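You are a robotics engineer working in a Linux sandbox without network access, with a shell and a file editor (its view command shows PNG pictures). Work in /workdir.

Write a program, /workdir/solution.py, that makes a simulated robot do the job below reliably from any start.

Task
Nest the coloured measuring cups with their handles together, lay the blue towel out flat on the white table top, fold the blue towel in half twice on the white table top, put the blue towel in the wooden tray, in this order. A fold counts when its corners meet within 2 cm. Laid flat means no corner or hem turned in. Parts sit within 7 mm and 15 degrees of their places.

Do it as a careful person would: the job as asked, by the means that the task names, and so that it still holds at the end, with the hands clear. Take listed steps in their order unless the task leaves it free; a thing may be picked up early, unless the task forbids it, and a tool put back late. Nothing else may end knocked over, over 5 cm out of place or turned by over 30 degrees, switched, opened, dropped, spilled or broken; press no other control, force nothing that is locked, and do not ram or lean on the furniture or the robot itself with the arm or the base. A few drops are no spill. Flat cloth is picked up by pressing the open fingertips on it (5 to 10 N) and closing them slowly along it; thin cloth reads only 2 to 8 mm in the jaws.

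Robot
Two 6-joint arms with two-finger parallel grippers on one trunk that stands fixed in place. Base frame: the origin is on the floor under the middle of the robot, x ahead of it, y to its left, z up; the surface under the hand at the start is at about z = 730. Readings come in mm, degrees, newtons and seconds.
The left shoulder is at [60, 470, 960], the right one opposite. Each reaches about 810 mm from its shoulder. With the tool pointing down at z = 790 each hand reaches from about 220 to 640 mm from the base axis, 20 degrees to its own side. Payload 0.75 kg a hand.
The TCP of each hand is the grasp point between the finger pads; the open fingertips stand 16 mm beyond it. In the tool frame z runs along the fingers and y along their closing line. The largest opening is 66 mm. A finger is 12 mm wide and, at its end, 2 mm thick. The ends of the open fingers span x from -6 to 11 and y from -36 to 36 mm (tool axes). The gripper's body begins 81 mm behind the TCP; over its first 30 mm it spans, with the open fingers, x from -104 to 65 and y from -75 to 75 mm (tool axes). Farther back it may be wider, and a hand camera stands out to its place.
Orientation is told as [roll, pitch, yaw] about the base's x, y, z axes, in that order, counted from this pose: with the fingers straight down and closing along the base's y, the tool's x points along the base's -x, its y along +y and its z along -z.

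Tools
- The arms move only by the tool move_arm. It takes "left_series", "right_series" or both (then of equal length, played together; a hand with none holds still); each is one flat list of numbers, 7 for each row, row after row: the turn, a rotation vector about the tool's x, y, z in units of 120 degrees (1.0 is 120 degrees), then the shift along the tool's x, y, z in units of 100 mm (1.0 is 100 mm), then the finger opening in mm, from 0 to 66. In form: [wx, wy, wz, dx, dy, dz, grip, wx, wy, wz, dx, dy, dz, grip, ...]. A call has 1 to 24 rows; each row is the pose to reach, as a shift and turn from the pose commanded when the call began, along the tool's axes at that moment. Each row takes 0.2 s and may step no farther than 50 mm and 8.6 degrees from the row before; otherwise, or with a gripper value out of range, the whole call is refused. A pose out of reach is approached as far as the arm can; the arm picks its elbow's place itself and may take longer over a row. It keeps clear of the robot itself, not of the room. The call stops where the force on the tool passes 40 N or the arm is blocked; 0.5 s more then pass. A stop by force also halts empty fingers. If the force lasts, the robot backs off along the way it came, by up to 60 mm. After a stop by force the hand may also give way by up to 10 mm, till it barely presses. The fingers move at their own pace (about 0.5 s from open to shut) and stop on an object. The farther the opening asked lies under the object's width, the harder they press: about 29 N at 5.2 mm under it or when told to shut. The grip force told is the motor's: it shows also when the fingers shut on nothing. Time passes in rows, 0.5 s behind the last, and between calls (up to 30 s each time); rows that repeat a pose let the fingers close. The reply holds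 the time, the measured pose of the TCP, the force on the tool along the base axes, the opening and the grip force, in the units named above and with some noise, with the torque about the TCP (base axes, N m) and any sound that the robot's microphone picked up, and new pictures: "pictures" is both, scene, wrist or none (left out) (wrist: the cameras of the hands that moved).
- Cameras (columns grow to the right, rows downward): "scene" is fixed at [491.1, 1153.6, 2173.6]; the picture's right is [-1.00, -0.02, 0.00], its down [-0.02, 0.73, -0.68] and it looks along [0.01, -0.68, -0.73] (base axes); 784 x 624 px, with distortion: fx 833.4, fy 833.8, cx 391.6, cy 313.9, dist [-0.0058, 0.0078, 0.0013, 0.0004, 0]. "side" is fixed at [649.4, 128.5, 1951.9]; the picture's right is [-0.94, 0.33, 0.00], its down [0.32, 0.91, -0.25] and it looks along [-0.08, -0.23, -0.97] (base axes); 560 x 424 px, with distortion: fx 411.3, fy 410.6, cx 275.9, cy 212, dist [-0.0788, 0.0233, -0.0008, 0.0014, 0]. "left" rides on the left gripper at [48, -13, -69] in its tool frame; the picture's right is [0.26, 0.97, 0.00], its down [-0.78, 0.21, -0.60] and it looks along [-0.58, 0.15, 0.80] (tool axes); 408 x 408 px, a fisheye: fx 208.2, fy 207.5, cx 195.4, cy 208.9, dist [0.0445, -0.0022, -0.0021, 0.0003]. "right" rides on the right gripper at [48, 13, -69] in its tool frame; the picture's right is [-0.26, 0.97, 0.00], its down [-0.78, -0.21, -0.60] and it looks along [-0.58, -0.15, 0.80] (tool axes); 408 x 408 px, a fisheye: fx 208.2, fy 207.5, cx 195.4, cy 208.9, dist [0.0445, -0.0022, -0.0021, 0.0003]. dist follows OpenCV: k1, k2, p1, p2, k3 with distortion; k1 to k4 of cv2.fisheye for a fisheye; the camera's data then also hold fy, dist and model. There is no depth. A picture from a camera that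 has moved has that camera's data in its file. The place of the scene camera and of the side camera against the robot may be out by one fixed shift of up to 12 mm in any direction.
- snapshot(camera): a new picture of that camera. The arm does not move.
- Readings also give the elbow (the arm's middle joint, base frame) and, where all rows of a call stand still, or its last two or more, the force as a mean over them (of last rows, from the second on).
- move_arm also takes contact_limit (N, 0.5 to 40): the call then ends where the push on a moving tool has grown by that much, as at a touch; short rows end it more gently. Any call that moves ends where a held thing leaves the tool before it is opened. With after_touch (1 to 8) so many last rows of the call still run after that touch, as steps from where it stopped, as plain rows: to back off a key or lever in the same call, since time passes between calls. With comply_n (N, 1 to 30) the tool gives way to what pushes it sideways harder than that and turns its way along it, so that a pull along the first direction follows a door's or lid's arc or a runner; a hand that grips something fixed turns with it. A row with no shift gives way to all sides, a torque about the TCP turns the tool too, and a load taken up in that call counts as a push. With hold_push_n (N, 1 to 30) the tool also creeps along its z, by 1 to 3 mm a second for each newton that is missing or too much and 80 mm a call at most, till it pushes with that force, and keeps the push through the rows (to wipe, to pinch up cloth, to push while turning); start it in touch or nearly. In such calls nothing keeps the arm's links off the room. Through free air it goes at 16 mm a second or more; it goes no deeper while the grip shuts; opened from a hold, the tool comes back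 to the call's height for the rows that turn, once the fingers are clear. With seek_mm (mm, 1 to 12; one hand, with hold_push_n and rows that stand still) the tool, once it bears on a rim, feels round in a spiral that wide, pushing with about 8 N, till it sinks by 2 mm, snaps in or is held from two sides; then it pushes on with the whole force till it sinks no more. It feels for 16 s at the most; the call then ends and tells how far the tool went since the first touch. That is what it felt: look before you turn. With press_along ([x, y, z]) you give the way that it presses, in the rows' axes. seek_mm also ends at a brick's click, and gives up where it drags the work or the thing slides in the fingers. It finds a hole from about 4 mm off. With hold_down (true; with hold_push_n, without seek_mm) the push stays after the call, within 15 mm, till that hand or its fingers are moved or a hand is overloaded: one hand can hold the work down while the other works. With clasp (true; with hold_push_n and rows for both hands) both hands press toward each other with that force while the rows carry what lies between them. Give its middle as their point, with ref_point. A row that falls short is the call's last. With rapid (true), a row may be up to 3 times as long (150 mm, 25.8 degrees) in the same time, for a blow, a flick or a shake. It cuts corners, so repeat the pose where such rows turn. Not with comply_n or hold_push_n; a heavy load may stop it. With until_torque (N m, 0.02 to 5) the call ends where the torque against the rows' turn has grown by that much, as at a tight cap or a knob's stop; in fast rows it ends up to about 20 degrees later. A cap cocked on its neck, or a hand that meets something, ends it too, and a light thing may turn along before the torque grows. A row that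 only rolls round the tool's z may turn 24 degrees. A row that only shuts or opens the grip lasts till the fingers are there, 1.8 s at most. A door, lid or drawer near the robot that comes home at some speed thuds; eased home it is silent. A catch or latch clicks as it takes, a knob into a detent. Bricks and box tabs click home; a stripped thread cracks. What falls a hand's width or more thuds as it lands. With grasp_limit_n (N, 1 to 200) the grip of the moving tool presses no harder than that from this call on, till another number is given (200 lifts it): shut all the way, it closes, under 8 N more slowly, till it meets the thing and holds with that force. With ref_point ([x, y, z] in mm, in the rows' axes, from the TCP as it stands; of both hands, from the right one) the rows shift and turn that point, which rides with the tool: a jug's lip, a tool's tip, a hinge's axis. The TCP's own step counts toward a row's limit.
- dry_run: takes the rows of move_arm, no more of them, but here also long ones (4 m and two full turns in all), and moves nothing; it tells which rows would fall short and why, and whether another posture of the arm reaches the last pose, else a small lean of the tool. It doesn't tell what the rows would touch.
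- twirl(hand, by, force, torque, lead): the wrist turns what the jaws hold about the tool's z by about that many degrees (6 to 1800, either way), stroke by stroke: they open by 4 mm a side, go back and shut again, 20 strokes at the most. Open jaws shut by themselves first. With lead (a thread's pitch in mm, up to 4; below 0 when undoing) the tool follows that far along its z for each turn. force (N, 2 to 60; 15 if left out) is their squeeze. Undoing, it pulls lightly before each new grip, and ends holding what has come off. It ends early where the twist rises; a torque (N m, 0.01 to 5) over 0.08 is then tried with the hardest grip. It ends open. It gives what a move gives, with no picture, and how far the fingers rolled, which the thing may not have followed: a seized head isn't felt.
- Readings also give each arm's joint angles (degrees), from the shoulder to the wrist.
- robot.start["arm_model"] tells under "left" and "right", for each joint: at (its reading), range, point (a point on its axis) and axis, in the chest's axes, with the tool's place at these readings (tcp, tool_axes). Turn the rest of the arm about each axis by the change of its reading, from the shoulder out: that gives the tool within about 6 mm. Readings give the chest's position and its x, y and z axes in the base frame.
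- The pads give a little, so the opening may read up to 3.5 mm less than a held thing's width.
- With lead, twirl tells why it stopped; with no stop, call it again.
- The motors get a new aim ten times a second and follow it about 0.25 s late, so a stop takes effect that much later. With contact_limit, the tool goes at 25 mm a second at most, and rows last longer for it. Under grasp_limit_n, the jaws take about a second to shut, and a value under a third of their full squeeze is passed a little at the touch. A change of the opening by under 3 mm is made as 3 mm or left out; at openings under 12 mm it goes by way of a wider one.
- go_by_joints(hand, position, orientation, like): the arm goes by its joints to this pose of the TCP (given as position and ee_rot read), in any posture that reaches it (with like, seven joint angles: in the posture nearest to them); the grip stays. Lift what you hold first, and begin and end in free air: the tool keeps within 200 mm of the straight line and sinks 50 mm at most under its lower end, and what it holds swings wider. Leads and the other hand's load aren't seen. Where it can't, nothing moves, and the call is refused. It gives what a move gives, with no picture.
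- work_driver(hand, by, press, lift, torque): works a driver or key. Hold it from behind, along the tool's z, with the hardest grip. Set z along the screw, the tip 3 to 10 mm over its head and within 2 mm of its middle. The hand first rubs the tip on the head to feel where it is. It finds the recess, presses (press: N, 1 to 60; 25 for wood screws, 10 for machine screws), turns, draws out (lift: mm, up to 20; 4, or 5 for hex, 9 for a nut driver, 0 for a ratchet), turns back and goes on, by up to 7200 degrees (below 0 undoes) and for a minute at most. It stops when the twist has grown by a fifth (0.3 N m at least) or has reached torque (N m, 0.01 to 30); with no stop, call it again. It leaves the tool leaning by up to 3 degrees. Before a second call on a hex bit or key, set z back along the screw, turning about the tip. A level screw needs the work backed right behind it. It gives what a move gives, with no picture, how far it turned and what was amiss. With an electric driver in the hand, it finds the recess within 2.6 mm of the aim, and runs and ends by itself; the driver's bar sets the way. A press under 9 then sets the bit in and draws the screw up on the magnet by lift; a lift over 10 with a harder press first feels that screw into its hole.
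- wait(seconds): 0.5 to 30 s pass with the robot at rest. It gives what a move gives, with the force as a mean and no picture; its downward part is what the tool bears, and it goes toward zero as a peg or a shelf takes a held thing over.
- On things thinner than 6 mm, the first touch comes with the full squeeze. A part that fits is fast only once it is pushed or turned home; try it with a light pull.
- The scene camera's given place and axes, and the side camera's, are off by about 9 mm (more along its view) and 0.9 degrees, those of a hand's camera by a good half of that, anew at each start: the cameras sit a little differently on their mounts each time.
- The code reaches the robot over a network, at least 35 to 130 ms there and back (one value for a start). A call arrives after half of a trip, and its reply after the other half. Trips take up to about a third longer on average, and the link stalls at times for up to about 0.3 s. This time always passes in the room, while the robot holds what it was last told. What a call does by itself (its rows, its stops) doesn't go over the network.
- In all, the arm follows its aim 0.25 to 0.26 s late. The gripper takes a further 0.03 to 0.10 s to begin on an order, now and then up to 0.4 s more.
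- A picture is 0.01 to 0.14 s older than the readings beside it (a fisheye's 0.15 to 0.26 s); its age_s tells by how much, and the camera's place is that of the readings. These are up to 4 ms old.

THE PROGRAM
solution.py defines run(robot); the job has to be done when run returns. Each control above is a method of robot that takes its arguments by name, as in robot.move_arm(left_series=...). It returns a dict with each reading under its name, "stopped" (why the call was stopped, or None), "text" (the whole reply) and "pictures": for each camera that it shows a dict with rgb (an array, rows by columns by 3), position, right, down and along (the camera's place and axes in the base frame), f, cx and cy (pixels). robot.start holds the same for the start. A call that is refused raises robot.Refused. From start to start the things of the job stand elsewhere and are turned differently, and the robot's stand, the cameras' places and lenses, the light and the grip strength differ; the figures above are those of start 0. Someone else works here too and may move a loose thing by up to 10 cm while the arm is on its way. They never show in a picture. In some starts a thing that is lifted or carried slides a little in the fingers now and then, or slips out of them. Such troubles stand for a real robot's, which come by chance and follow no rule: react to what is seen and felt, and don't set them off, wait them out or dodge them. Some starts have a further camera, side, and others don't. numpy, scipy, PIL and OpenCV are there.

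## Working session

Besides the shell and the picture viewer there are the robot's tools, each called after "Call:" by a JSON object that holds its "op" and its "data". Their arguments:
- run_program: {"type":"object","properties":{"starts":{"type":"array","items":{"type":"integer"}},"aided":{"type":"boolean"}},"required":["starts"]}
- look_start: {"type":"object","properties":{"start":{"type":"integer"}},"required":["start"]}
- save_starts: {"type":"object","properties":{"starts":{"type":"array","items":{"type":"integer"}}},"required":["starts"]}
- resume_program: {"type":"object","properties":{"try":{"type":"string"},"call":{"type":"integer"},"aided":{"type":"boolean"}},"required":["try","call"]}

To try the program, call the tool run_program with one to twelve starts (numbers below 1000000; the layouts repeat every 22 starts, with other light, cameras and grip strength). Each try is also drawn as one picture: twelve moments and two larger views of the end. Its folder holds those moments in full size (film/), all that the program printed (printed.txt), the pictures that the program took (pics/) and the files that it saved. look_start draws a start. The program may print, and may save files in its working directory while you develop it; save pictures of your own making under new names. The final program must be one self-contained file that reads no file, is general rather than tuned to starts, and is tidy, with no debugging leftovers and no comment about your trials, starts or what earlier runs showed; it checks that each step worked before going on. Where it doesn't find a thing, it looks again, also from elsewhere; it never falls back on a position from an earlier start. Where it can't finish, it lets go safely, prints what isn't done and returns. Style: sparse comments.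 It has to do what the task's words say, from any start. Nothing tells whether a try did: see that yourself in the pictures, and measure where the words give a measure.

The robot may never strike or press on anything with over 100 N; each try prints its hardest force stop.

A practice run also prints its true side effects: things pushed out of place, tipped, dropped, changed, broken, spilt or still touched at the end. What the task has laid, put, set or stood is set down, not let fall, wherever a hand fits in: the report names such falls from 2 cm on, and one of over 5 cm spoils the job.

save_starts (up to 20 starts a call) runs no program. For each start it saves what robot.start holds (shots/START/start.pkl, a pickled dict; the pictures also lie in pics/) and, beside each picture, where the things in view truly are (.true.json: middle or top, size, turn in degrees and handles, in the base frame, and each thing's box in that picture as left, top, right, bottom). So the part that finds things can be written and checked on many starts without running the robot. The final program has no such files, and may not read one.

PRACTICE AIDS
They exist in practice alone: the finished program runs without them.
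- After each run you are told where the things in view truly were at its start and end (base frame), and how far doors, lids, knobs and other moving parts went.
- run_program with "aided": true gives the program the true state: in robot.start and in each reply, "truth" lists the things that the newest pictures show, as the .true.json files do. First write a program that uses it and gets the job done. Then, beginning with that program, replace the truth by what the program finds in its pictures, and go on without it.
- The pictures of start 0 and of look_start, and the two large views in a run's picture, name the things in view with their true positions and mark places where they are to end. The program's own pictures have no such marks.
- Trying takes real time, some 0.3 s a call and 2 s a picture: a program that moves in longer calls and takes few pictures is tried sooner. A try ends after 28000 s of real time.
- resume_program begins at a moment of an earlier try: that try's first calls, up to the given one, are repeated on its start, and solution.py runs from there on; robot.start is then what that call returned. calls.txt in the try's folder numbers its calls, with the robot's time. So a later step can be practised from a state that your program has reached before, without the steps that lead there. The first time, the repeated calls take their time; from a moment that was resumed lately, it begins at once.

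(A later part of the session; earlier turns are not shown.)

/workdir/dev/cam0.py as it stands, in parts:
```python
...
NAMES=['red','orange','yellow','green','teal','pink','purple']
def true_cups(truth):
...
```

View /workdir/tmp/m.png

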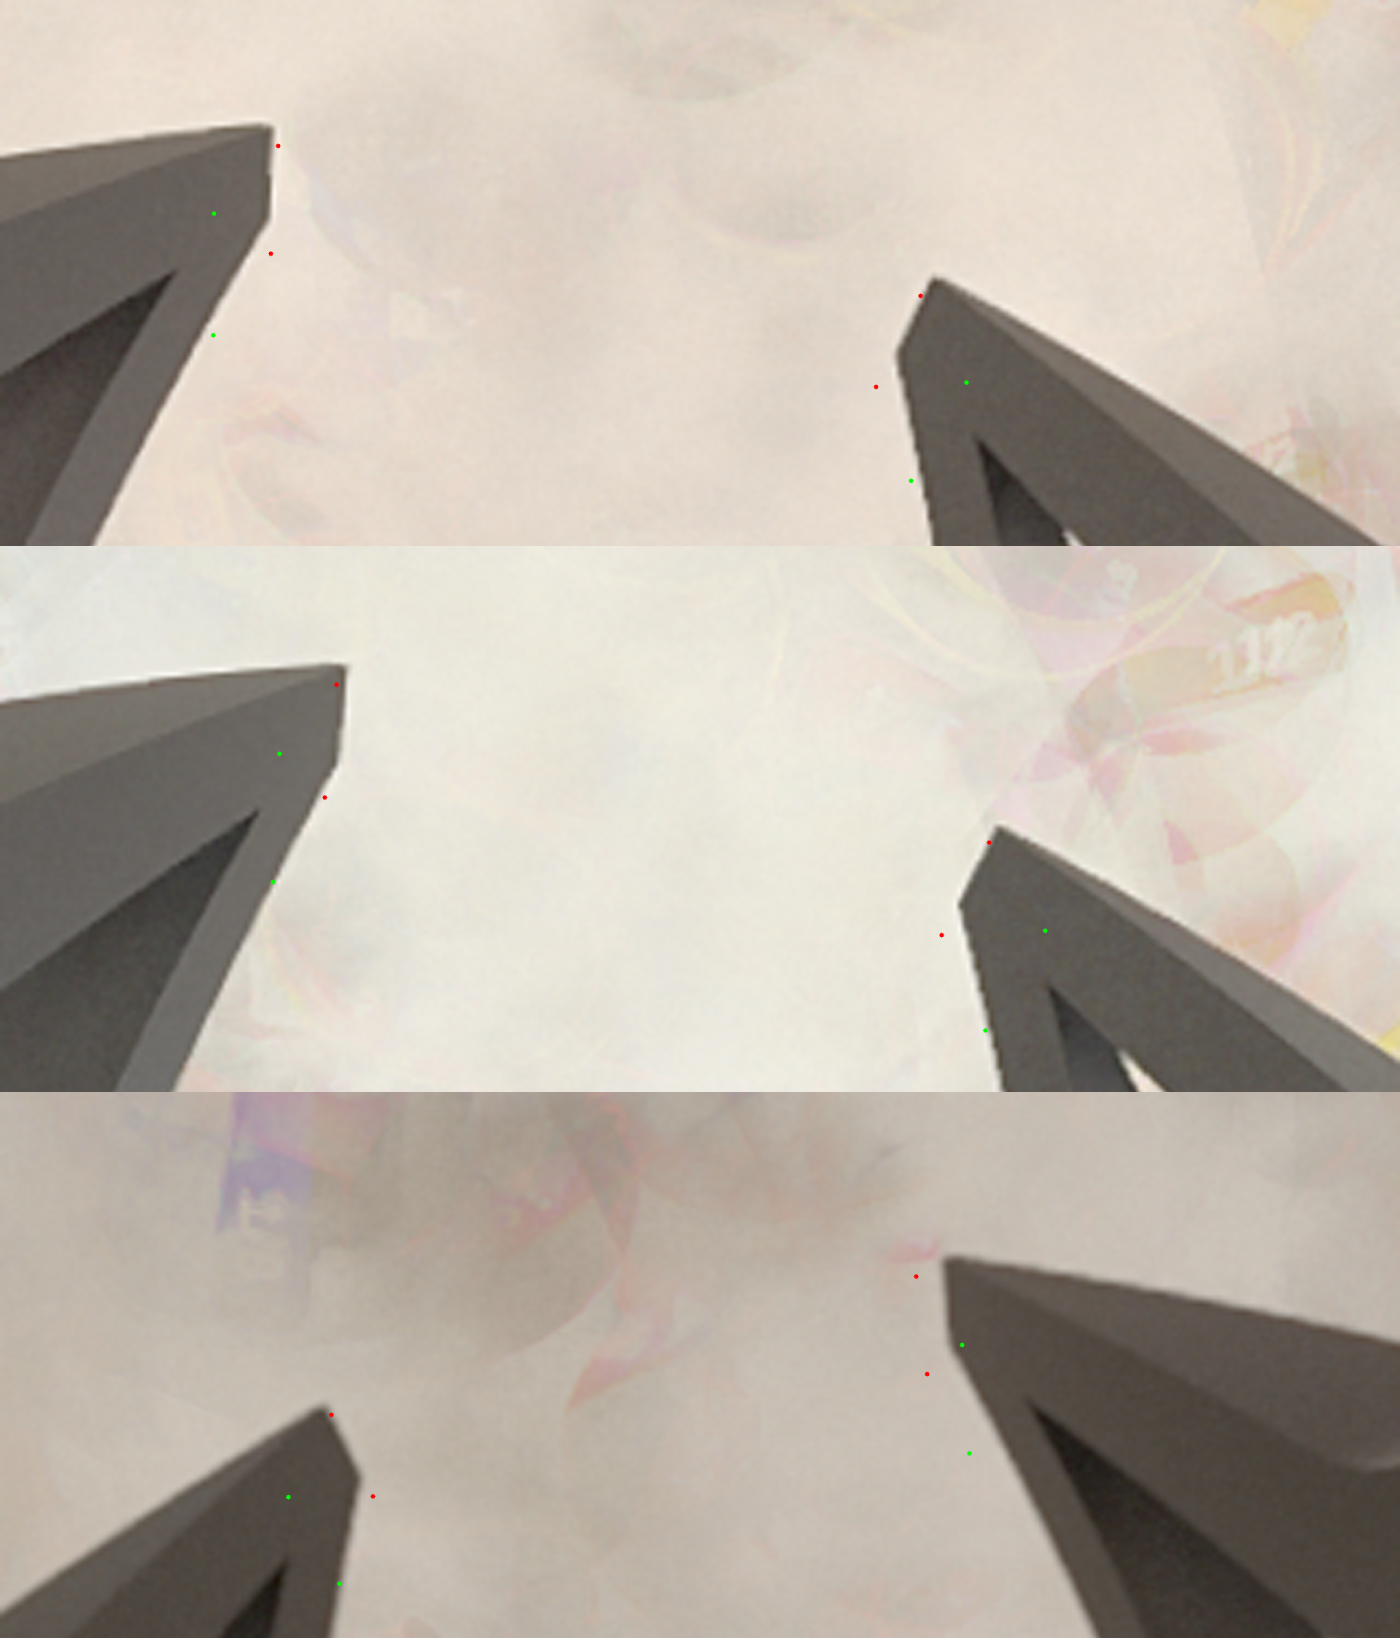

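```bash
cd /workdir; ls; ls dev runs tmp | head -100; cat dev/base0.py; cat dev/kin0.py
```

```text
dev
pics
runs
shots
solution.py
start0
tmp
dev:
base0.py
cam0.py
cup0.py
exp_base.py
kin0.py
mont.py

runs:
003_start0
004_start0
004_start1
004_start2
004_start7
005_start0

tmp:
an1.py
an2.py
an3.py
cal.pkl
cal1.py
cal2.pkl
cal2.py
cal3.py
col.py
fing.py
m.png
ov0.png
ov1.png
ov2.png
ov3.png
overview.py
z.png
z2.png
z3.png
zoom.py
import math, time, pickle
import numpy as np, cv2
from scipy.spatial.transform import Rotation as Rot
DOWN = np.diag([-1.0, 1.0, -1.0])
def rot_of(rpy): return Rot.from_euler('xyz', rpy, degrees=True).as_matrix() @ DOWN
def rpy_of(R): return Rot.from_matrix(R @ DOWN).as_euler('xyz', degrees=True)
LOG=[]
class Rig:
    def __init__(s, robot):
        s.robot=robot; s.r=robot.start
        s.cmd={h:(np.array(s.r[h+'_position']),rot_of(s.r[h+'_ee_rot'])) for h in('left','right')}
        s.grip={h:s.r[h+'_width'] for h in('left','right')}
    def note(s,tag,r):
        s.r=r
        LOG.append(dict(tag=tag,cmd={h:(p.copy(),R.copy()) for h,(p,R) in s.cmd.items()},r=r))
    def joints(s,h,p,rpy):
        r=s.robot.go_by_joints(hand=h,position=list(map(float,p)),orientation=list(map(float,rpy)))
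        s.cmd[h]=(np.array(p,float),rot_of(rpy)); s.note('joints',r); return r
    def go(s,h,p,rpy=None,grip=None,step=30,hold=0,tag='go',**kw):
        p0,R0=s.cmd[h]; p=np.array(p,float); R=R0 if rpy is None else rot_of(rpy)
        if grip is not None: s.grip[h]=grip
        w=Rot.from_matrix(R0.T@R).as_rotvec(degrees=True); d=R0.T@(p-p0)
        n=max(1,math.ceil(np.linalg.norm(d)/step),math.ceil(np.linalg.norm(w)/7))
        rows=[]
        for k in list(range(1,n+1))+[n]*hold: rows+=[*(w*k/n/120),*(d*k/n/100),s.grip[h]]
        r=s.robot.move_arm(**{h+'_series':[float(x) for x in rows]},**kw)
        s.cmd[h]=(p,R); s.note(tag,r)
        print(tag,h,'t',r['t'],'cmd',p.round(1),'err',(np.array(r[h+'_position'])-p).round(1),Rot.from_matrix(rot_of(r[h+'_ee_rot'])@R.T).as_rotvec(degrees=True).round(1),'F',r[h+'_ft_force'],'w',r[h+'_width'],'q',r[h+'_joint angles'],r['stopped'])
        return r
def save(): pickle.dump(LOG,open('log.pkl','wb'))
import numpy as np, math
from scipy.spatial.transform import Rotation as Rot
J=[0,1,3,4,5,6]
def rodr(a,t):
    K=np.array([[0,-a[2],a[1]],[a[2],0,-a[0]],[-a[1],a[0],0]])
    return np.eye(3)+math.sin(t)*K+(1-math.cos(t))*K@K
class Kin:
    def __init__(s,m,chest):
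        s.at=np.array(m['at'])[J]; s.pt=np.array(m['point'])[J]+chest; ax=np.array(m['axis'])[J]; s.ax=ax/np.linalg.norm(ax,axis=1)[:,None]
        s.tcp=np.array(m['tcp'])+chest; s.R0=Rot.from_matrix(np.array(m['tool_axes']).T).as_matrix(); s.range=np.array(m['range'])[J]
    def fk(s,q,jac=False):
        R=np.eye(3); t=np.zeros(3); A=[];P=[]
        for i in range(6):
            A.append(R@s.ax[i]); P.append(R@s.pt[i]+t)
            Q=rodr(s.ax[i],math.radians(q[i]-s.at[i])); t=R@(s.pt[i]-Q@s.pt[i])+t; R=R@Q
        p=R@s.tcp+t
        if jac:
            A=np.array(A);P=np.array(P)
            return p,R@s.R0,np.vstack([np.cross(A,p-P).T*math.pi/180,A.T])
        return p,R@s.R0
    def ik(s,p,R,q):
        q=np.array(q,float)
        for _ in range(50):
            p1,R1,Jm=s.fk(q,True)
            e=np.r_[p-p1,Rot.from_matrix(R@R1.T).as_rotvec(degrees=True)]
            if np.abs(e).max()<1e-4:break
            d=np.linalg.solve(Jm.T@Jm+1e-4*np.eye(6),Jm.T@e); q+=d*min(1,15/np.abs(d).max())
        return q
```

```bash
cd /workdir; cat dev/cam0.py; cat dev/cup0.py; cat dev/exp_base.py | tail -80; cat dev/mont.py
```

```text
import numpy as np, cv2, math
from scipy.spatial.transform import Rotation as Rot
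class View:
    def __init__(s,pic):
        s.rgb=np.asarray(pic['rgb']); s.c=np.array(pic['position'],float)
        s.R=Rot.from_matrix(np.array([pic['right'],pic['down'],pic['along']],float).T).as_matrix()
        s.f=np.array([pic['f'],pic.get('fy',pic['f'])]); s.pp=np.array([pic['cx'],pic['cy']]); s.k=np.array(pic.get('dist',[0]*5),float)
        s.fish=pic.get('model')=='fisheye'
    def image_of(s,X):
        k=s.k
        if s.fish:
            r=np.hypot(X[...,0],X[...,1])+1e-9; t=np.arctan2(r,X[...,2]); t2=t*t
            xy=X[...,:2]*(t*(1+t2*(k[0]+t2*(k[1]+t2*(k[2]+t2*k[3]))))/r)[...,None]
        else:
            z=np.maximum(X[...,2],1e-3); x=X[...,0]/z; y=X[...,1]/z; r2=np.minimum(x*x+y*y,1.5); g=1+r2*(k[0]+r2*(k[1]+r2*k[4]))
            xy=np.stack([x*g+2*k[2]*x*y+k[3]*(r2+2*x*x),y*g+k[2]*(r2+2*y*y)+2*k[3]*x*y],-1)
        return xy*s.f+s.pp
    def project(s,P): return s.image_of((np.asarray(P,float)-s.c)@s.R)
    def rays(s,uv):
        uv=np.asarray(uv,float).reshape(-1,1,2); K=np.array([[s.f[0],0,s.pp[0]],[0,s.f[1],s.pp[1]],[0,0,1]])
        if s.fish:
            xy=(uv[:,0]-s.pp)/s.f; td=np.hypot(*xy.T)+1e-9; t=td.copy(); k=s.k
            for _ in range(8): t2=t*t; t=td/(1+t2*(k[0]+t2*(k[1]+t2*(k[2]+t2*k[3]))))
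            d=np.c_[xy*(np.sin(t)/td)[:,None],np.cos(t)]
        else:
            xy=cv2.undistortPoints(uv,K,s.k)[:,0]; d=np.c_[xy,np.ones(len(xy))]; d/=np.linalg.norm(d,axis=1)[:,None]
        return d@s.R.T
    def on_plane(s,uv,z):
        d=s.rays(uv); return s.c+d*((z-s.c[2])/d[:,2])[:,None]
NAMES=['red','orange','yellow','green','teal','pink','purple']
def true_cups(truth):
    out={}
    D=[120,90,82,70,61,52,39]
    for o in truth:
        if 'measure' in o['name']:
            i=int(np.argmin([abs(o['size'][1]-d) for d in D])); a=math.radians(o['yaw'])
            out[i]=np.array([o['centre'][0]-25*math.cos(a),o['centre'][1]-25*math.sin(a),o['yaw']])
    return out
from cam0 import *
from scipy.ndimage import map_coordinates
TABLE=730.
RAD=np.array([119.7,89.8,82.4,70.2,61,52.1,38.9])/2; HGT=np.array([46.6,45.9,45.4,44.6,44,42.9,42.4])
GEO=dict(w0=7.1,w1=11.,L=50.,th=2.5,dz=0.,rise=0.,fil=1.,taper=0.,cr=6.)
HUES=[(-12,9,.4),(10,31,.62),(35,60,.4),(95,160,.25),(165,201,.3),(235,290,.28),(305,347,.22)]
HUES=[HUES[i] for i in (0,1,2,3,4,6,5)]
def pose(p=(0,0,0),R=np.eye(3)):
    T=np.eye(4); T[:3,:3]=R; T[:3,3]=p; return T
def rz(a): return Rot.from_euler('z',a,degrees=True).as_matrix()
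def small(x): return pose(x[:3],Rot.from_rotvec(x[3:6],degrees=True).as_matrix())
def app(T,P): return P@T[:3,:3].T+T[:3,3]
def prep(v):
    g=np.stack(np.meshgrid(np.arange(280,750,8),np.arange(-400,240,8),[730]),-1).reshape(-1,3)
    uv=v.project(g).round().astype(int); H,W=v.rgb.shape[:2]; ok=(uv>=0).all(1)&(uv[:,0]<W)&(uv[:,1]<H)
    px=v.rgb[uv[ok,1],uv[ok,0]].astype(float); mx=px.max(1); sat=1-px.min(1)/(mx+1)
    sel=(sat<0.45)&(mx>0.6*np.percentile(mx,70))&(mx<250)
    w=np.median(px[sel],0)
    v.img=cv2.GaussianBlur(v.rgb.astype(np.float32),(0,0),0.6)/w.astype(np.float32)
    h,s,val=cv2.split(cv2.cvtColor(v.img,cv2.COLOR_RGB2HSV))
    v.dark=(val<0.36)&(s*val<0.09)
    v.masks=[((((h-a)%360)<b-a)&(s>m)&~v.dark).astype(np.float32) for a,b,m in HUES]
def outline(i,eye,G=GEO,n=60):
    R,H=RAD[i],HGT[i]; Rb=R-G['taper']; rho=math.hypot(*eye[:2]); phi=math.atan2(eye[1],eye[0])
    a=(np.arange(n)+.5)*2*np.pi/n; rad=np.c_[np.cos(a),np.sin(a),0*a]; tan=np.c_[-np.sin(a),np.cos(a),0*a]; up=np.array([0,0,1.])
    Re=R+(eye[2]-H)*(R-Rb)/H
    front=rho*np.cos(a-phi)>Re
    P=[np.where(front[:,None],rad*(Rb-.3*G['fil'])+up*.3*G['fil'],rad*R+up*H)]; T=[tan]; O=[rad+np.where(front[:,None],-up,up)*.7]; kind=[np.where(front,1,0)]
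    if rho>Re+3:
        for sg in(-1,1):
            b=phi+sg*math.acos(Re/rho); r=np.array([math.cos(b),math.sin(b),0]); z=np.linspace(5,H-5,7)[:,None]
            P.append(r*(Rb+(R-Rb)*z/H)+up*z); T.append(np.tile(up,(7,1))); O.append(np.tile(r,(7,1))); kind.append([2]*7)
    x=np.linspace(4,G['L']-9,8); w=G['w0']+(G['w1']-G['w0'])*x/G['L']
    hp=np.vstack([np.c_[x,w],np.c_[x,-w],np.c_[[G['L']]*3,[-3,0,3]]]); ho=np.array([[0,1,0]]*8+[[0,-1,0]]*8+[[1,0,0]]*3,float)
    hp=np.c_[hp[:,0]+R,hp[:,1],H+G['dz']+G['rise']*(hp[:,0]/G['L']-1)]
    hp[:,2]-=G['th']*(((eye-hp)*ho).sum(1)>0)
    P.append(hp); T.append(np.cross(up,ho)); O.append(ho); kind.append([3]*19)
    return np.vstack(P),np.vstack(T),np.vstack(O),np.concatenate(kind)
def samp(im,uv):
    return cv2.remap(im,uv[...,0].astype(np.float32),uv[...,1].astype(np.float32),cv2.INTER_LINEAR,borderMode=cv2.BORDER_CONSTANT)
def edges(v,i,C,reach,G=GEO):
    """C: cup pose in the camera's frame"""
    eye=-C[:3,:3].T@C[:3,3]; P,T,O,kind=outline(i,eye,G)
    u=v.image_of(app(C,P)); t=v.image_of(app(C,P+T*.5))-u; o=v.image_of(app(C,P+O*.5))-u
    n=np.c_[t[:,1],-t[:,0]]; n/=np.linalg.norm(n,axis=1)[:,None]+1e-9; n*=np.sign((n*o).sum(1))[:,None]
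    s=np.arange(-reach-3,reach+3.01,.5); uv=u[:,None]+n[:,None]*s[None,:,None]
    m=samp(v.masks[i],uv); k=np.r_[np.ones(6),0,-np.ones(6)]/6
    step=np.stack([m[:,j:j+13]@k for j in range(len(s)-12)],1); sc=step-0.3*np.abs(s[6:-6])/reach
    j=sc.argmax(1); r=np.arange(len(u)); d=s[6:-6][j]; ok=step[r,j]>.55
    s=np.arange(-3,3.01,.25)
    for _ in range(2):
        uv=u[:,None]+n[:,None]*(d[:,None]+s)[...,None]; c=samp(v.img,uv)
        ch=c-c.mean(2,keepdims=True)*0.75
        a,b=ch[:,:3].mean(1),ch[:,-3:].mean(1); f=np.clip(((ch-b[:,None])*(a-b)[:,None]).sum(2)/(((a-b)**2).sum(1)[:,None]+1e-9),0,1)
        d=d+(f.mean(1)-.5)*6.25
    dk=samp((~v.dark).astype(np.float32),uv[:,-4:]).min(1)<.5
    ok&=~dk
    return np.flatnonzero(ok),(u+n*d[:,None])[ok],n[ok],P[ok],kind[ok],eye
def fit_camera(v,cups,T,reaches=(14,8,4,2.5,2.5),G=GEO):
    """T: camera pose in base"""
    for reach in reaches:
        E=[]
        for i,Cw in cups.items():
            idx,e,n,P,kind,eye=edges(v,i,np.linalg.inv(T)@Cw,reach,G)
            if len(idx)>8: E.append((i,idx,e,n,app(Cw,P),kind,eye))
        if not E: return None
        e,n,P=[np.vstack([x[k] for x in E]) for k in(2,3,4)]
        for it in range(3):
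            f=lambda x:((v.image_of(app(np.linalg.inv(T@small(x)),P))-e)*n).sum(1)
            r=f(np.zeros(6)); Jm=np.stack([(f(np.eye(6)[k]*.01)-r)/.01 for k in range(6)],1)
            w=1/(1+(r/max(.4,reach/5))**2)
            A=Jm.T@(Jm*w[:,None])+np.eye(6)*1e-2
            T=T@small(-np.linalg.solve(A,Jm.T@(w*r)))
    return T,E,r,np.sqrt(np.diag(np.linalg.inv(A)))
def coarse(v,cups):
    T=pose(v.c,v.R); best=(-1,None)
    PT=[]
    for i,Cw in cups.items():
        P,Tn,O,kind=outline(i,app(np.linalg.inv(Cw),v.c)); 
        PT.append((i,app(Cw,P-O*3),app(Cw,P+O*3)))
    for a in np.arange(-9,9.1,1):
        for b in np.arange(-9,9.1,1):
            Ti=np.linalg.inv(T@small(np.array([0,0,0,a,b,0]))); sc=0
            for i,A,B in PT:
                u=v.image_of(app(Ti,np.stack([A,B]))); m=samp(v.masks[i],u); sc+=(m[0]*(1-m[1])).sum()
            if sc>best[0]: best=(sc,T@small(np.array([0,0,0,a,b,0])))
    return best[1]
import math, time, pickle
import numpy as np, cv2
from scipy.spatial.transform import Rotation as Rot
DOWN = np.diag([-1.0, 1.0, -1.0])
def rot_of(rpy): return Rot.from_euler('xyz', rpy, degrees=True).as_matrix() @ DOWN
def rpy_of(R): return Rot.from_matrix(R @ DOWN).as_euler('xyz', degrees=True)
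LOG=[]
class Rig:
    def __init__(s, robot):
        s.robot=robot; s.r=robot.start
        s.cmd={h:(np.array(s.r[h+'_position']),rot_of(s.r[h+'_ee_rot'])) for h in('left','right')}
        s.grip={h:66 for h in('left','right')}
    def note(s,tag,r):
        s.r=r
        LOG.append(dict(tag=tag,cmd={h:(p.copy(),R.copy()) for h,(p,R) in s.cmd.items()},r=r))
    def joints(s,h,p,rpy):
        r=s.robot.go_by_joints(hand=h,position=list(map(float,p)),orientation=list(map(float,rpy)))
        s.cmd[h]=(np.array(p,float),rot_of(rpy)); s.note('joints',r); return r
    def go(s,h,p,rpy=None,grip=None,step=30,hold=0,tag='go',**kw):
        p0,R0=s.cmd[h]; p=np.array(p,float); R=R0 if rpy is None else rot_of(rpy)
        if grip is not None: s.grip[h]=grip
        w=Rot.from_matrix(R0.T@R).as_rotvec(degrees=True); d=R0.T@(p-p0)
        n=max(1,math.ceil(np.linalg.norm(d)/step),math.ceil(np.linalg.norm(w)/7))
        rows=[]
        for k in list(range(1,n+1))+[n]*hold: rows+=[*(w*k/n/120),*(d*k/n/100),s.grip[h]]
        r=s.robot.move_arm(**{h+'_series':[float(x) for x in rows]},**kw)
        s.cmd[h]=(p,R); s.note(tag,r)
        print(tag,h,'t',r['t'],'cmd',p.round(1),'err',(np.array(r[h+'_position'])-p).round(1),Rot.from_matrix(rot_of(r[h+'_ee_rot'])@R.T).as_rotvec(degrees=True).round(1),'F',r[h+'_ft_force'],'w',r[h+'_width'],'q',r[h+'_joint angles'],r['stopped'])
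        return r
def save(): pickle.dump(LOG,open('log.pkl','wb'))
import numpy as np, math
from scipy.spatial.transform import Rotation as Rot
J=[0,1,3,4,5,6]
def rodr(a,t):
    K=np.array([[0,-a[2],a[1]],[a[2],0,-a[0]],[-a[1],a[0],0]])
    return np.eye(3)+math.sin(t)*K+(1-math.cos(t))*K@K
class Kin:
    def __init__(s,m,chest):
        s.at=np.array(m['at'])[J]; s.pt=np.array(m['point'])[J]+chest; ax=np.array(m['axis'])[J]; s.ax=ax/np.linalg.norm(ax,axis=1)[:,None]
        s.tcp=np.array(m['tcp'])+chest; s.R0=Rot.from_matrix(np.array(m['tool_axes']).T).as_matrix(); s.range=np.array(m['range'])[J]
    def fk(s,q,jac=False):
        R=np.eye(3); t=np.zeros(3); A=[];P=[]
        for i in range(6):
            A.append(R@s.ax[i]); P.append(R@s.pt[i]+t)
            Q=rodr(s.ax[i],math.radians(q[i]-s.at[i])); t=R@(s.pt[i]-Q@s.pt[i])+t; R=R@Q
        p=R@s.tcp+t
        if jac:
            A=np.array(A);P=np.array(P)
            return p,R@s.R0,np.vstack([np.cross(A,p-P).T*math.pi/180,A.T])
        return p,R@s.R0
    def ik(s,p,R,q):
        q=np.array(q,float)
        for _ in range(50):
            p1,R1,Jm=s.fk(q,True)
            e=np.r_[p-p1,Rot.from_matrix(R@R1.T).as_rotvec(degrees=True)]
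            if np.abs(e).max()<1e-4:break
            d=np.linalg.solve(Jm.T@Jm+1e-4*np.eye(6),Jm.T@e); q+=d*min(1,15/np.abs(d).max())
        return q
def qpath(g,h,k,qs,tag,**kw):
    p0,R0=g.cmd[h]; rows=[]; qa=g.qc[h]
    poses=[]
    for qb in qs:
        n=1
        while True:
            ps=[k.fk(qa+(qb-qa)*i/n) for i in range(n+1)]
            if all(np.linalg.norm(a[0]-b[0])<45 and Rot.from_matrix(a[1].T@b[1]).magnitude()<math.radians(8) for a,b in zip(ps,ps[1:])): break
            n+=1
        poses+=ps[1:]; qa=qb
    g.qc[h]=qa
    while poses:
        part,poses=poses[:24],poses[24:]
        p0,R0=g.cmd[h]; rows=[]
        for p,R in part: rows+=[*(Rot.from_matrix(R0.T@R).as_rotvec(degrees=True)/120),*(R0.T@(p-p0)/100),g.grip[h]]
        r=g.robot.move_arm(**{h+'_series':[float(x) for x in rows]},**({} if poses else kw))
        g.cmd[h]=part[-1]
        if r['stopped']: print(r['stopped'])
    g.note(tag,r); LOG[-1]['hand']=h; LOG[-1]['qc']=qa.copy()
def pose_for(h,p,yaw,tilt):
    sh=np.array([60,470 if h=='left' else -470]); a=math.atan2(p[1]-sh[1],p[0]-sh[0])
    return Rot.from_rotvec(np.array([math.sin(a),-math.cos(a),0])*tilt,degrees=True).as_matrix()@Rot.from_euler('z',math.degrees(a)+yaw,degrees=True).as_matrix()@DOWN
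import sys, cv2, numpy as np
def mont(files,out,cols=4,size=None,label=True):
    ims=[]
    for f in files:
        im=cv2.imread(f) if isinstance(f,str) else f
        if size: im=cv2.resize(im,(size,int(size*im.shape[0]/im.shape[1])),interpolation=cv2.INTER_CUBIC if size>im.shape[1] else cv2.INTER_AREA)
        im=np.ascontiguousarray(im)
        if label and isinstance(f,str): cv2.putText(im,f.split('/')[-1][:-4],(4,14),0,0.5,(0,255,0),1)
        ims.append(im)
    H=max(i.shape[0] for i in ims); W=max(i.shape[1] for i in ims)
    ims=[np.pad(i,((0,H-i.shape[0]),(0,W-i.shape[1]),(0,0))) for i in ims]
    cols=min(cols,len(ims))
    while len(ims)%cols: ims.append(np.zeros_like(ims[0]))
    cv2.imwrite(out,np.vstack([np.hstack(ims[i:i+cols]) for i in range(0,len(ims),cols)]))
if __name__=='__main__':
    mont(sys.argv[4:],sys.argv[1],int(sys.argv[2]),int(sys.argv[3]) or None)
```

View /workdir/start0/pics/000_scene.png

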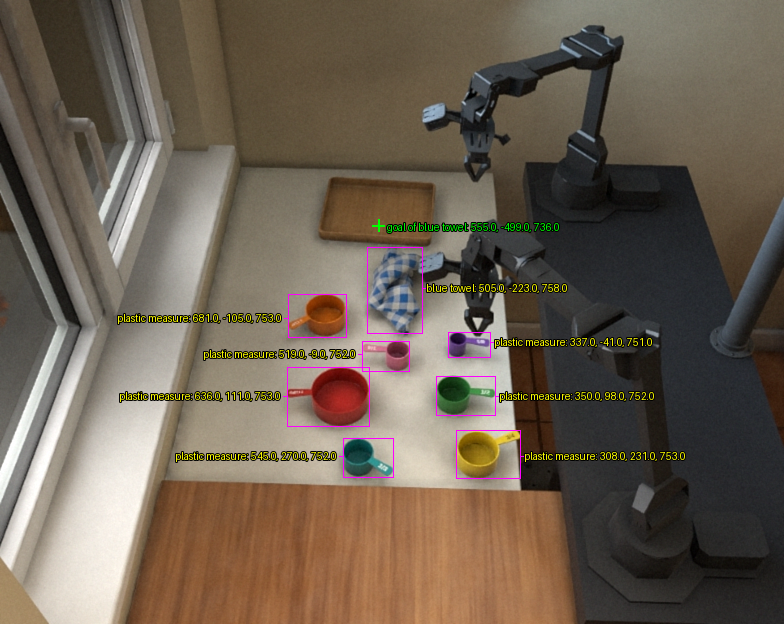

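View /workdir/start0/pics/000_right.png

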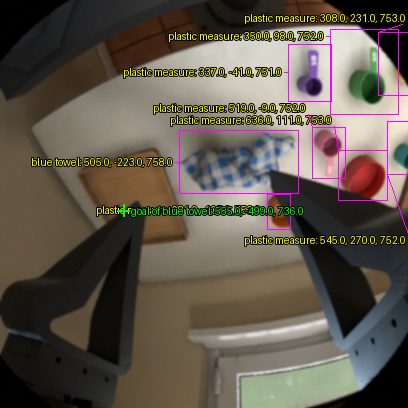

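```bash
cd /workdir; python3 - <<'E'
import pickle,json
import numpy as np
np.set_printoptions(precision=0,suppress=True)
for s in range(22):
    import glob
    f=sorted(glob.glob(f'shots/{s}/pics/*scene*.true.json'))
    t=json.load(open(f[0]))
    if s==0: print(json.dumps(t)[:3500])
    tt=t if isinstance(t,list) else t.get('things',t)
    for o in tt:
        if 'towel' in o['name']: print(s,o.get('centre'),o.get('size'),o.get('lies_open'),o.get('top_z'),np.array(o['own_corners']).round().tolist())
E
```

```text
{"time_s": 0.0, "things": [{"name": "plastic measure", "centre": [636.0, 111.0, 753.0], "size": [170.0, 120.0, 47.0], "yaw": 6.0, "tilt": 0, "foot_top_z": [730.0, 777.0], "box": [287, 367, 369, 426]}, {"name": "plastic measure", "centre": [681.0, -105.0, 753.0], "size": [140.0, 90.0, 46.0], "yaw": 37.0, "tilt": 0, "foot_top_z": [730.0, 776.0], "box": [288, 294, 346, 337]}, {"name": "plastic measure", "centre": [308.0, 231.0, 753.0], "size": [132.0, 82.0, 45.0], "yaw": -155.0, "tilt": 0, "foot_top_z": [730.0, 775.0], "box": [456, 430, 520, 478]}, {"name": "plastic measure", "centre": [350.0, 98.0, 752.0], "size": [120.0, 70.0, 45.0], "yaw": 174.0, "tilt": 0, "foot_top_z": [730.0, 775.0], "box": [436, 376, 495, 415]}, {"name": "plastic measure", "centre": [545.0, 270.0, 752.0], "size": [111.0, 61.0, 44.0], "yaw": 146.0, "tilt": 0, "foot_top_z": [730.0, 774.0], "box": [343, 438, 393, 477]}, {"name": "plastic measure", "centre": [519.0, -9.0, 752.0], "size": [102.0, 52.0, 43.0], "yaw": -3.0, "tilt": 0, "foot_top_z": [730.0, 773.0], "box": [362, 341, 409, 371]}, {"name": "plastic measure", "centre": [337.0, -41.0, 751.0], "size": [89.0, 39.0, 42.0], "yaw": 172.0, "tilt": 0, "foot_top_z": [730.0, 772.0], "box": [448, 332, 490, 357]}, {"name": "blue towel", "centre":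 [505.0, -223.0, 758.0], "corners": [[477.0, -349.0, 731.0], [528.0, -333.0, 731.0], [562.0, -145.0, 766.0], [470.0, -89.0, 731.0]], "top_z": 810.0, "own_corners": [[544.0, -225.0, 731.0], [477.0, -349.0, 731.0], [553.0, -265.0, 731.0], [487.0, -93.0, 731.0]], "lies_open": 0.18, "box": [367, 247, 422, 333]}, {"name": "white table top", "top": [595.0, -190.0, 730.0], "size": [980.0, 680.0], "yaw": 90.0}, {"name": "wooden tray", "top": [555.0, -499.0, 736.0], "size": [213.0, 273.0], "yaw": -93.0}]}
0 [505.0, -223.0, 758.0] None 0.18 810.0 [[544.0, -225.0, 731.0], [477.0, -349.0, 731.0], [553.0, -265.0, 731.0], [487.0, -93.0, 731.0]]
1 [446.0, -221.0, 761.0] None 0.19 809.0 [[499.0, -212.0, 731.0], [408.0, -329.0, 731.0], [486.0, -277.0, 738.0], [429.0, -83.0, 731.0]]
2 [430.0, -224.0, 759.0] None 0.19 821.0 [[491.0, -216.0, 733.0], [394.0, -338.0, 731.0], [469.0, -304.0, 767.0], [406.0, -92.0, 731.0]]
3 [453.0, -268.0, 761.0] None 0.18 814.0 [[500.0, -259.0, 731.0], [437.0, -385.0, 731.0], [483.0, -346.0, 794.0], [438.0, -138.0, 731.0]]
4 [419.0, -230.0, 761.0] None 0.19 815.0 [[473.0, -227.0, 731.0], [380.0, -337.0, 731.0], [473.0, -279.0, 796.0], [415.0, -78.0, 731.0]]
5 [496.0, -261.0, 759.0] None 0.18 810.0 [[540.0, -259.0, 731.0], [469.0, -384.0, 731.0], [550.0, -328.0, 741.0], [471.0, -129.0, 731.0]]
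6 [467.0, -225.0, 763.0] None 0.19 813.0 [[522.0, -235.0, 731.0], [405.0, -333.0, 731.0], [485.0, -299.0, 757.0], [450.0, -86.0, 731.0]]
7 [396.0, -190.0, 765.0] None 0.19 831.0 [[444.0, -178.0, 731.0], [382.0, -300.0, 731.0], [457.0, -229.0, 794.0], [344.0, -58.0, 741.0]]
8 [455.0, -173.0, 758.0] None 0.18 810.0 [[494.0, -175.0, 731.0], [427.0, -299.0, 731.0], [503.0, -215.0, 731.0], [437.0, -43.0, 731.0]]
9 [494.0, -216.0, 764.0] None 0.18 827.0 [[537.0, -209.0, 731.0], [470.0, -337.0, 731.0], [537.0, -307.0, 781.0], [473.0, -82.0, 731.0]]
10 [433.0, -270.0, 759.0] None 0.19 813.0 [[482.0, -263.0, 731.0], [426.0, -396.0, 731.0], [498.0, -327.0, 743.0], [401.0, -126.0, 731.0]]
11 [455.0, -173.0, 758.0] None 0.18 810.0 [[494.0, -175.0, 731.0], [427.0, -299.0, 731.0], [503.0, -215.0, 731.0], [437.0, -43.0, 731.0]]
12 [455.0, -173.0, 758.0] None 0.18 810.0 [[494.0, -175.0, 731.0], [427.0, -299.0, 731.0], [503.0, -215.0, 731.0], [437.0, -43.0, 731.0]]
13 [505.0, -273.0, 758.0] None 0.18 810.0 [[544.0, -275.0, 731.0], [477.0, -399.0, 731.0], [553.0, -315.0, 731.0], [487.0, -143.0, 731.0]]
14 [453.0, -209.0, 760.0] None 0.18 812.0 [[497.0, -202.0, 731.0], [424.0, -332.0, 731.0], [505.0, -274.0, 748.0], [443.0, -80.0, 731.0]]
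15 [455.0, -173.0, 758.0] None 0.18 810.0 [[494.0, -175.0, 731.0], [427.0, -299.0, 731.0], [503.0, -215.0, 731.0], [437.0, -43.0, 731.0]]
16 [329.0, -224.0, 759.0] None 0.19 814.0 [[377.0, -214.0, 731.0], [331.0, -363.0, 731.0], [378.0, -280.0, 788.0], [294.0, -97.0, 731.0]]
17 [495.0, -257.0, 759.0] None 0.19 810.0 [[543.0, -251.0, 731.0], [477.0, -381.0, 731.0], [542.0, -306.0, 731.0], [471.0, -110.0, 731.0]]
18 [505.0, -223.0, 758.0] None 0.18 810.0 [[544.0, -225.0, 731.0], [477.0, -349.0, 731.0], [553.0, -265.0, 731.0], [487.0, -93.0, 731.0]]
19 [463.0, -263.0, 755.0] None 0.21 801.0 [[504.0, -241.0, 731.0], [481.0, -386.0, 731.0], [515.0, -313.0, 756.0], [384.0, -137.0, 731.0]]
20 [484.0, -268.0, 760.0] None 0.18 823.0 [[525.0, -264.0, 731.0], [454.0, -384.0, 731.0], [524.0, -341.0, 783.0], [468.0, -135.0, 731.0]]
21 [492.0, -213.0, 761.0] None 0.18 813.0 [[531.0, -204.0, 731.0], [460.0, -328.0, 731.0], [534.0, -292.0, 746.0], [492.0, -49.0, 738.0]]
```

```bash
cd /workdir; python3 - <<'E'
import pickle,json,glob,sys
sys.path.insert(0,'dev')
import numpy as np
from cam0 import *
np.set_printoptions(precision=0,suppress=True,linewidth=200)
for s in range(22):
    th=[]
    for f in sorted(glob.glob(f'shots/{s}/pics/*.true.json')): th+=json.load(open(f))['things']
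    c=true_cups(th)
    tb=[o for o in th if 'table' in o['name']][0]; tr=[o for o in th if 'tray' in o['name']][0]
    print('%2d'%s,'edge x%d y%d'%(tb['top'][0]-340,tb['top'][1]+490),'tray',tr['top'][:2],' | '.join('%s %3d,%4d,%4d L%d R%d'%(NAMES[i][:2],*c[i],np.hypot(c[i][0]-60,c[i][1]-470),np.hypot(c[i][0]-60,c[i][1]+470)) for i in (0,1,4,5) if i in c))
st=pickle.load(open('shots/0/start.pkl','rb'))
print(st['arm_model']['left']); print([k for k in st])
E
```

```text
 0 edge x255 y300 tray [555.0, -499.0] re 611, 108,   6 L659 R798 | or 661,-120,  37 L842 R695 | te 565, 256, 146 L549 R884 | pi 494,  -7,  -3 L645 R634
 1 edge x205 y350 tray [493.0, -441.0] re 537, 171,   1 L562 R799 | or 567, -41, -36 L720 R664 | te 531, 286,   0 L505 R890 | pi 448,  33,-162 L584 R636
 2 edge x205 y350 tray [526.0, -454.0] re 482, 170,  -7 L517 R766 | or 524, -27,  13 L680 R641 | te 669, 219,  97 L658 R919 | pi 417,  47,-157 L552 R628
 3 edge x255 y300 tray [548.0, -504.0] re 567, 127,   1 L611 R783 | or 601,  -3,   3 L718 R714 | te 720, 251, 150 L695 R978 | pi 419, -12,   8 L601 R581
 4 edge x205 y350 tray [455.0, -455.0] re 573, 163,  -5 L597 R814 | or 548,  13, -18 L668 R687 | te 497, 334,  95 L457 R915 | pi 430,  41,-167 L566 R631
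 5 edge x255 y300 tray [451.0, -533.0] re 585, 124,   4 L628 R792 | or 627, -67,  -3 L781 R695 | te 634, 250,  94 L615 R921 | pi 466, -28,-165 L643 R599
 6 edge x205 y350 tray [414.0, -475.0] re 495, 186,   2 L519 R787 | or 619, -48, -12 L763 R700 | te 514, 326, -12 L476 R916 | pi 399,  22,-179 L562 R598
 7 edge x205 y350 tray [398.0, -456.0] re 548, 154,   4 L581 R792 | or 596,-126,  71 L802 R637 | te 695, 292,  -2 L659 R992 | pi 364,   7, -92 L553 R566
 8 edge x205 y350 tray [395.0, -451.0] re 500, 137, -11 L551 R750 | or 589, -85,   7 L766 R654 | te 470, 292, -23 L447 R866 | pi 341, -26, -90 L570 R525
 9 edge x205 y350 tray [371.0, -488.0] re 521, 162,  88 L554 R782 | or 550,  21, -18 L664 R694 | te 520, 330,  12 L481 R923 | pi 436,  48,-151 L565 R640
10 edge x205 y300 tray [468.0, -540.0] re 495, 110,  -5 L564 R725 | or 578, -50, -29 L734 R666 | te 574, 230,  14 L567 R869 | pi 388, -43, 150 L609 R538
11 edge x205 y350 tray [431.0, -449.0] re 579, 163,   0 L603 R818 | or 624, -28, -78 L753 R716 | te 715, 325, -76 L671 R1030 | pi 283, 259,  97 L306 R762
12 edge x205 y350 tray [384.0, -441.0] re 570, 151,  -8 L601 R804 | or 586,-123, -50 L793 R630 | te 666, 282,-169 L634 R966 | pi 344, -45,  82 L589 R510
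13 edge x255 y250 tray [458.0, -545.0] re 567,  70,  -2 L645 R741 | or 674,-119,   9 L851 R707 | te 655, 221, -34 L644 R912 | pi 356,-106, -90 L647 R469
14 edge x205 y350 tray [370.0, -454.0] re 618, 164,  -4 L636 R845 | or 608, -59, -12 L762 R684 | te 526, 298,  25 L496 R898 | pi 503,   2, 174 L644 R648
15 edge x205 y350 tray [492.0, -443.0] re 609, 153,   1 L633 R830 | or 535,  -1,   5 L669 R667 | te 565, 312,-156 L529 R931 | pi 355,  44,  -1 L517 R593
16 edge x155 y300 tray [471.0, -551.0] re 558, 114,  -5 L612 R767 | or 556,-136,  58 L783 R598 | te 495, 235,   6 L494 R828 | pi 377,   0,-165 L566 R567
17 edge x255 y300 tray [541.0, -501.0] re 558, 107,  -2 L615 R762 | or 666,-129, -18 L852 R695 | te 566, 261,-179 L548 R889 | pi 536, -15,-168 L680 R658
18 edge x255 y300 tray [447.0, -543.0] re 589, 141,  11 L623 R808 | or 661,-122,   7 L843 R694 | te 568, 282,  74 L541 R908 | pi 459,   3, -84 L613 R619
19 edge x205 y300 tray [369.0, -524.0] re 495, 110,  -5 L564 R725 | or 621,-121,  -1 L815 R660 | te 655, 253,-172 L633 R937 | pi 352, -77,-159 L620 R489
20 edge x255 y300 tray [490.0, -520.0] re 631, 116,   2 L671 R818 | or 569, -79,  11 L749 R641 | te 660, 262,  70 L635 R947 | pi 310,-108,  25 L630 R439
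21 edge x205 y350 tray [395.0, -474.0] re 495, 160,  -5 L534 R765 | or 577, -36,  -1 L723 R674 | te 684, 202,  47 L679 R918 | pi 357,   3,-104 L553 R558
{'at': [53.2, 23.35, 0.0, 69.43, 0.03, 88.01, 53.17], 'range': [[-175.0, 175.0], [-104.0, 70.0], [0.0, 0.0], [2.0, 178.0], [-175.0, 175.0], [-105.0, 126.0], [-175.0, 175.0]], 'point': [[60.0, 470.0, -48.0], [60.0, 470.0, 0.0], [60.0, 470.0, 0.0], [164.0, 331.0, 251.8], [283.7, 171.0, 242.1], [343.5, 91.1, 237.3], [342.6, 92.2, 132.5]], 'axis': [[0.0, 0.0, -1.0], [0.8007, 0.5991, 0.0], [0.0, 0.0, 0.0], [0.8007, 0.5991, 0.0], [-0.5984, 0.7998, 0.0485], [0.8007, 0.5991, -0.0005], [0.0087, -0.0108, 0.9999]], 'slides': [False, False, False, False, False, False, False], 'tcp': [341.8, 93.2, 37.5], 'tool_axes': [[-1.0, -0.0004, 0.0079], [-0.0003, 0.9999, 0.0108], [-0.0079, 0.0108, -0.9999]]}
['stopped', 'text', 't', 'left_position', 'left_ee_rot', 'left_ft_force', 'left_torque', 'left_width', 'left_grasp_force', 'left_joint angles', 'left_elbow', 'right_position', 'right_ee_rot', 'right_ft_force', 'right_torque', 'right_width', 'right_grasp_force', 'right_joint angles', 'right_elbow', 'chest position', 'chest axes', 'pictures', 'arm_model']
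```

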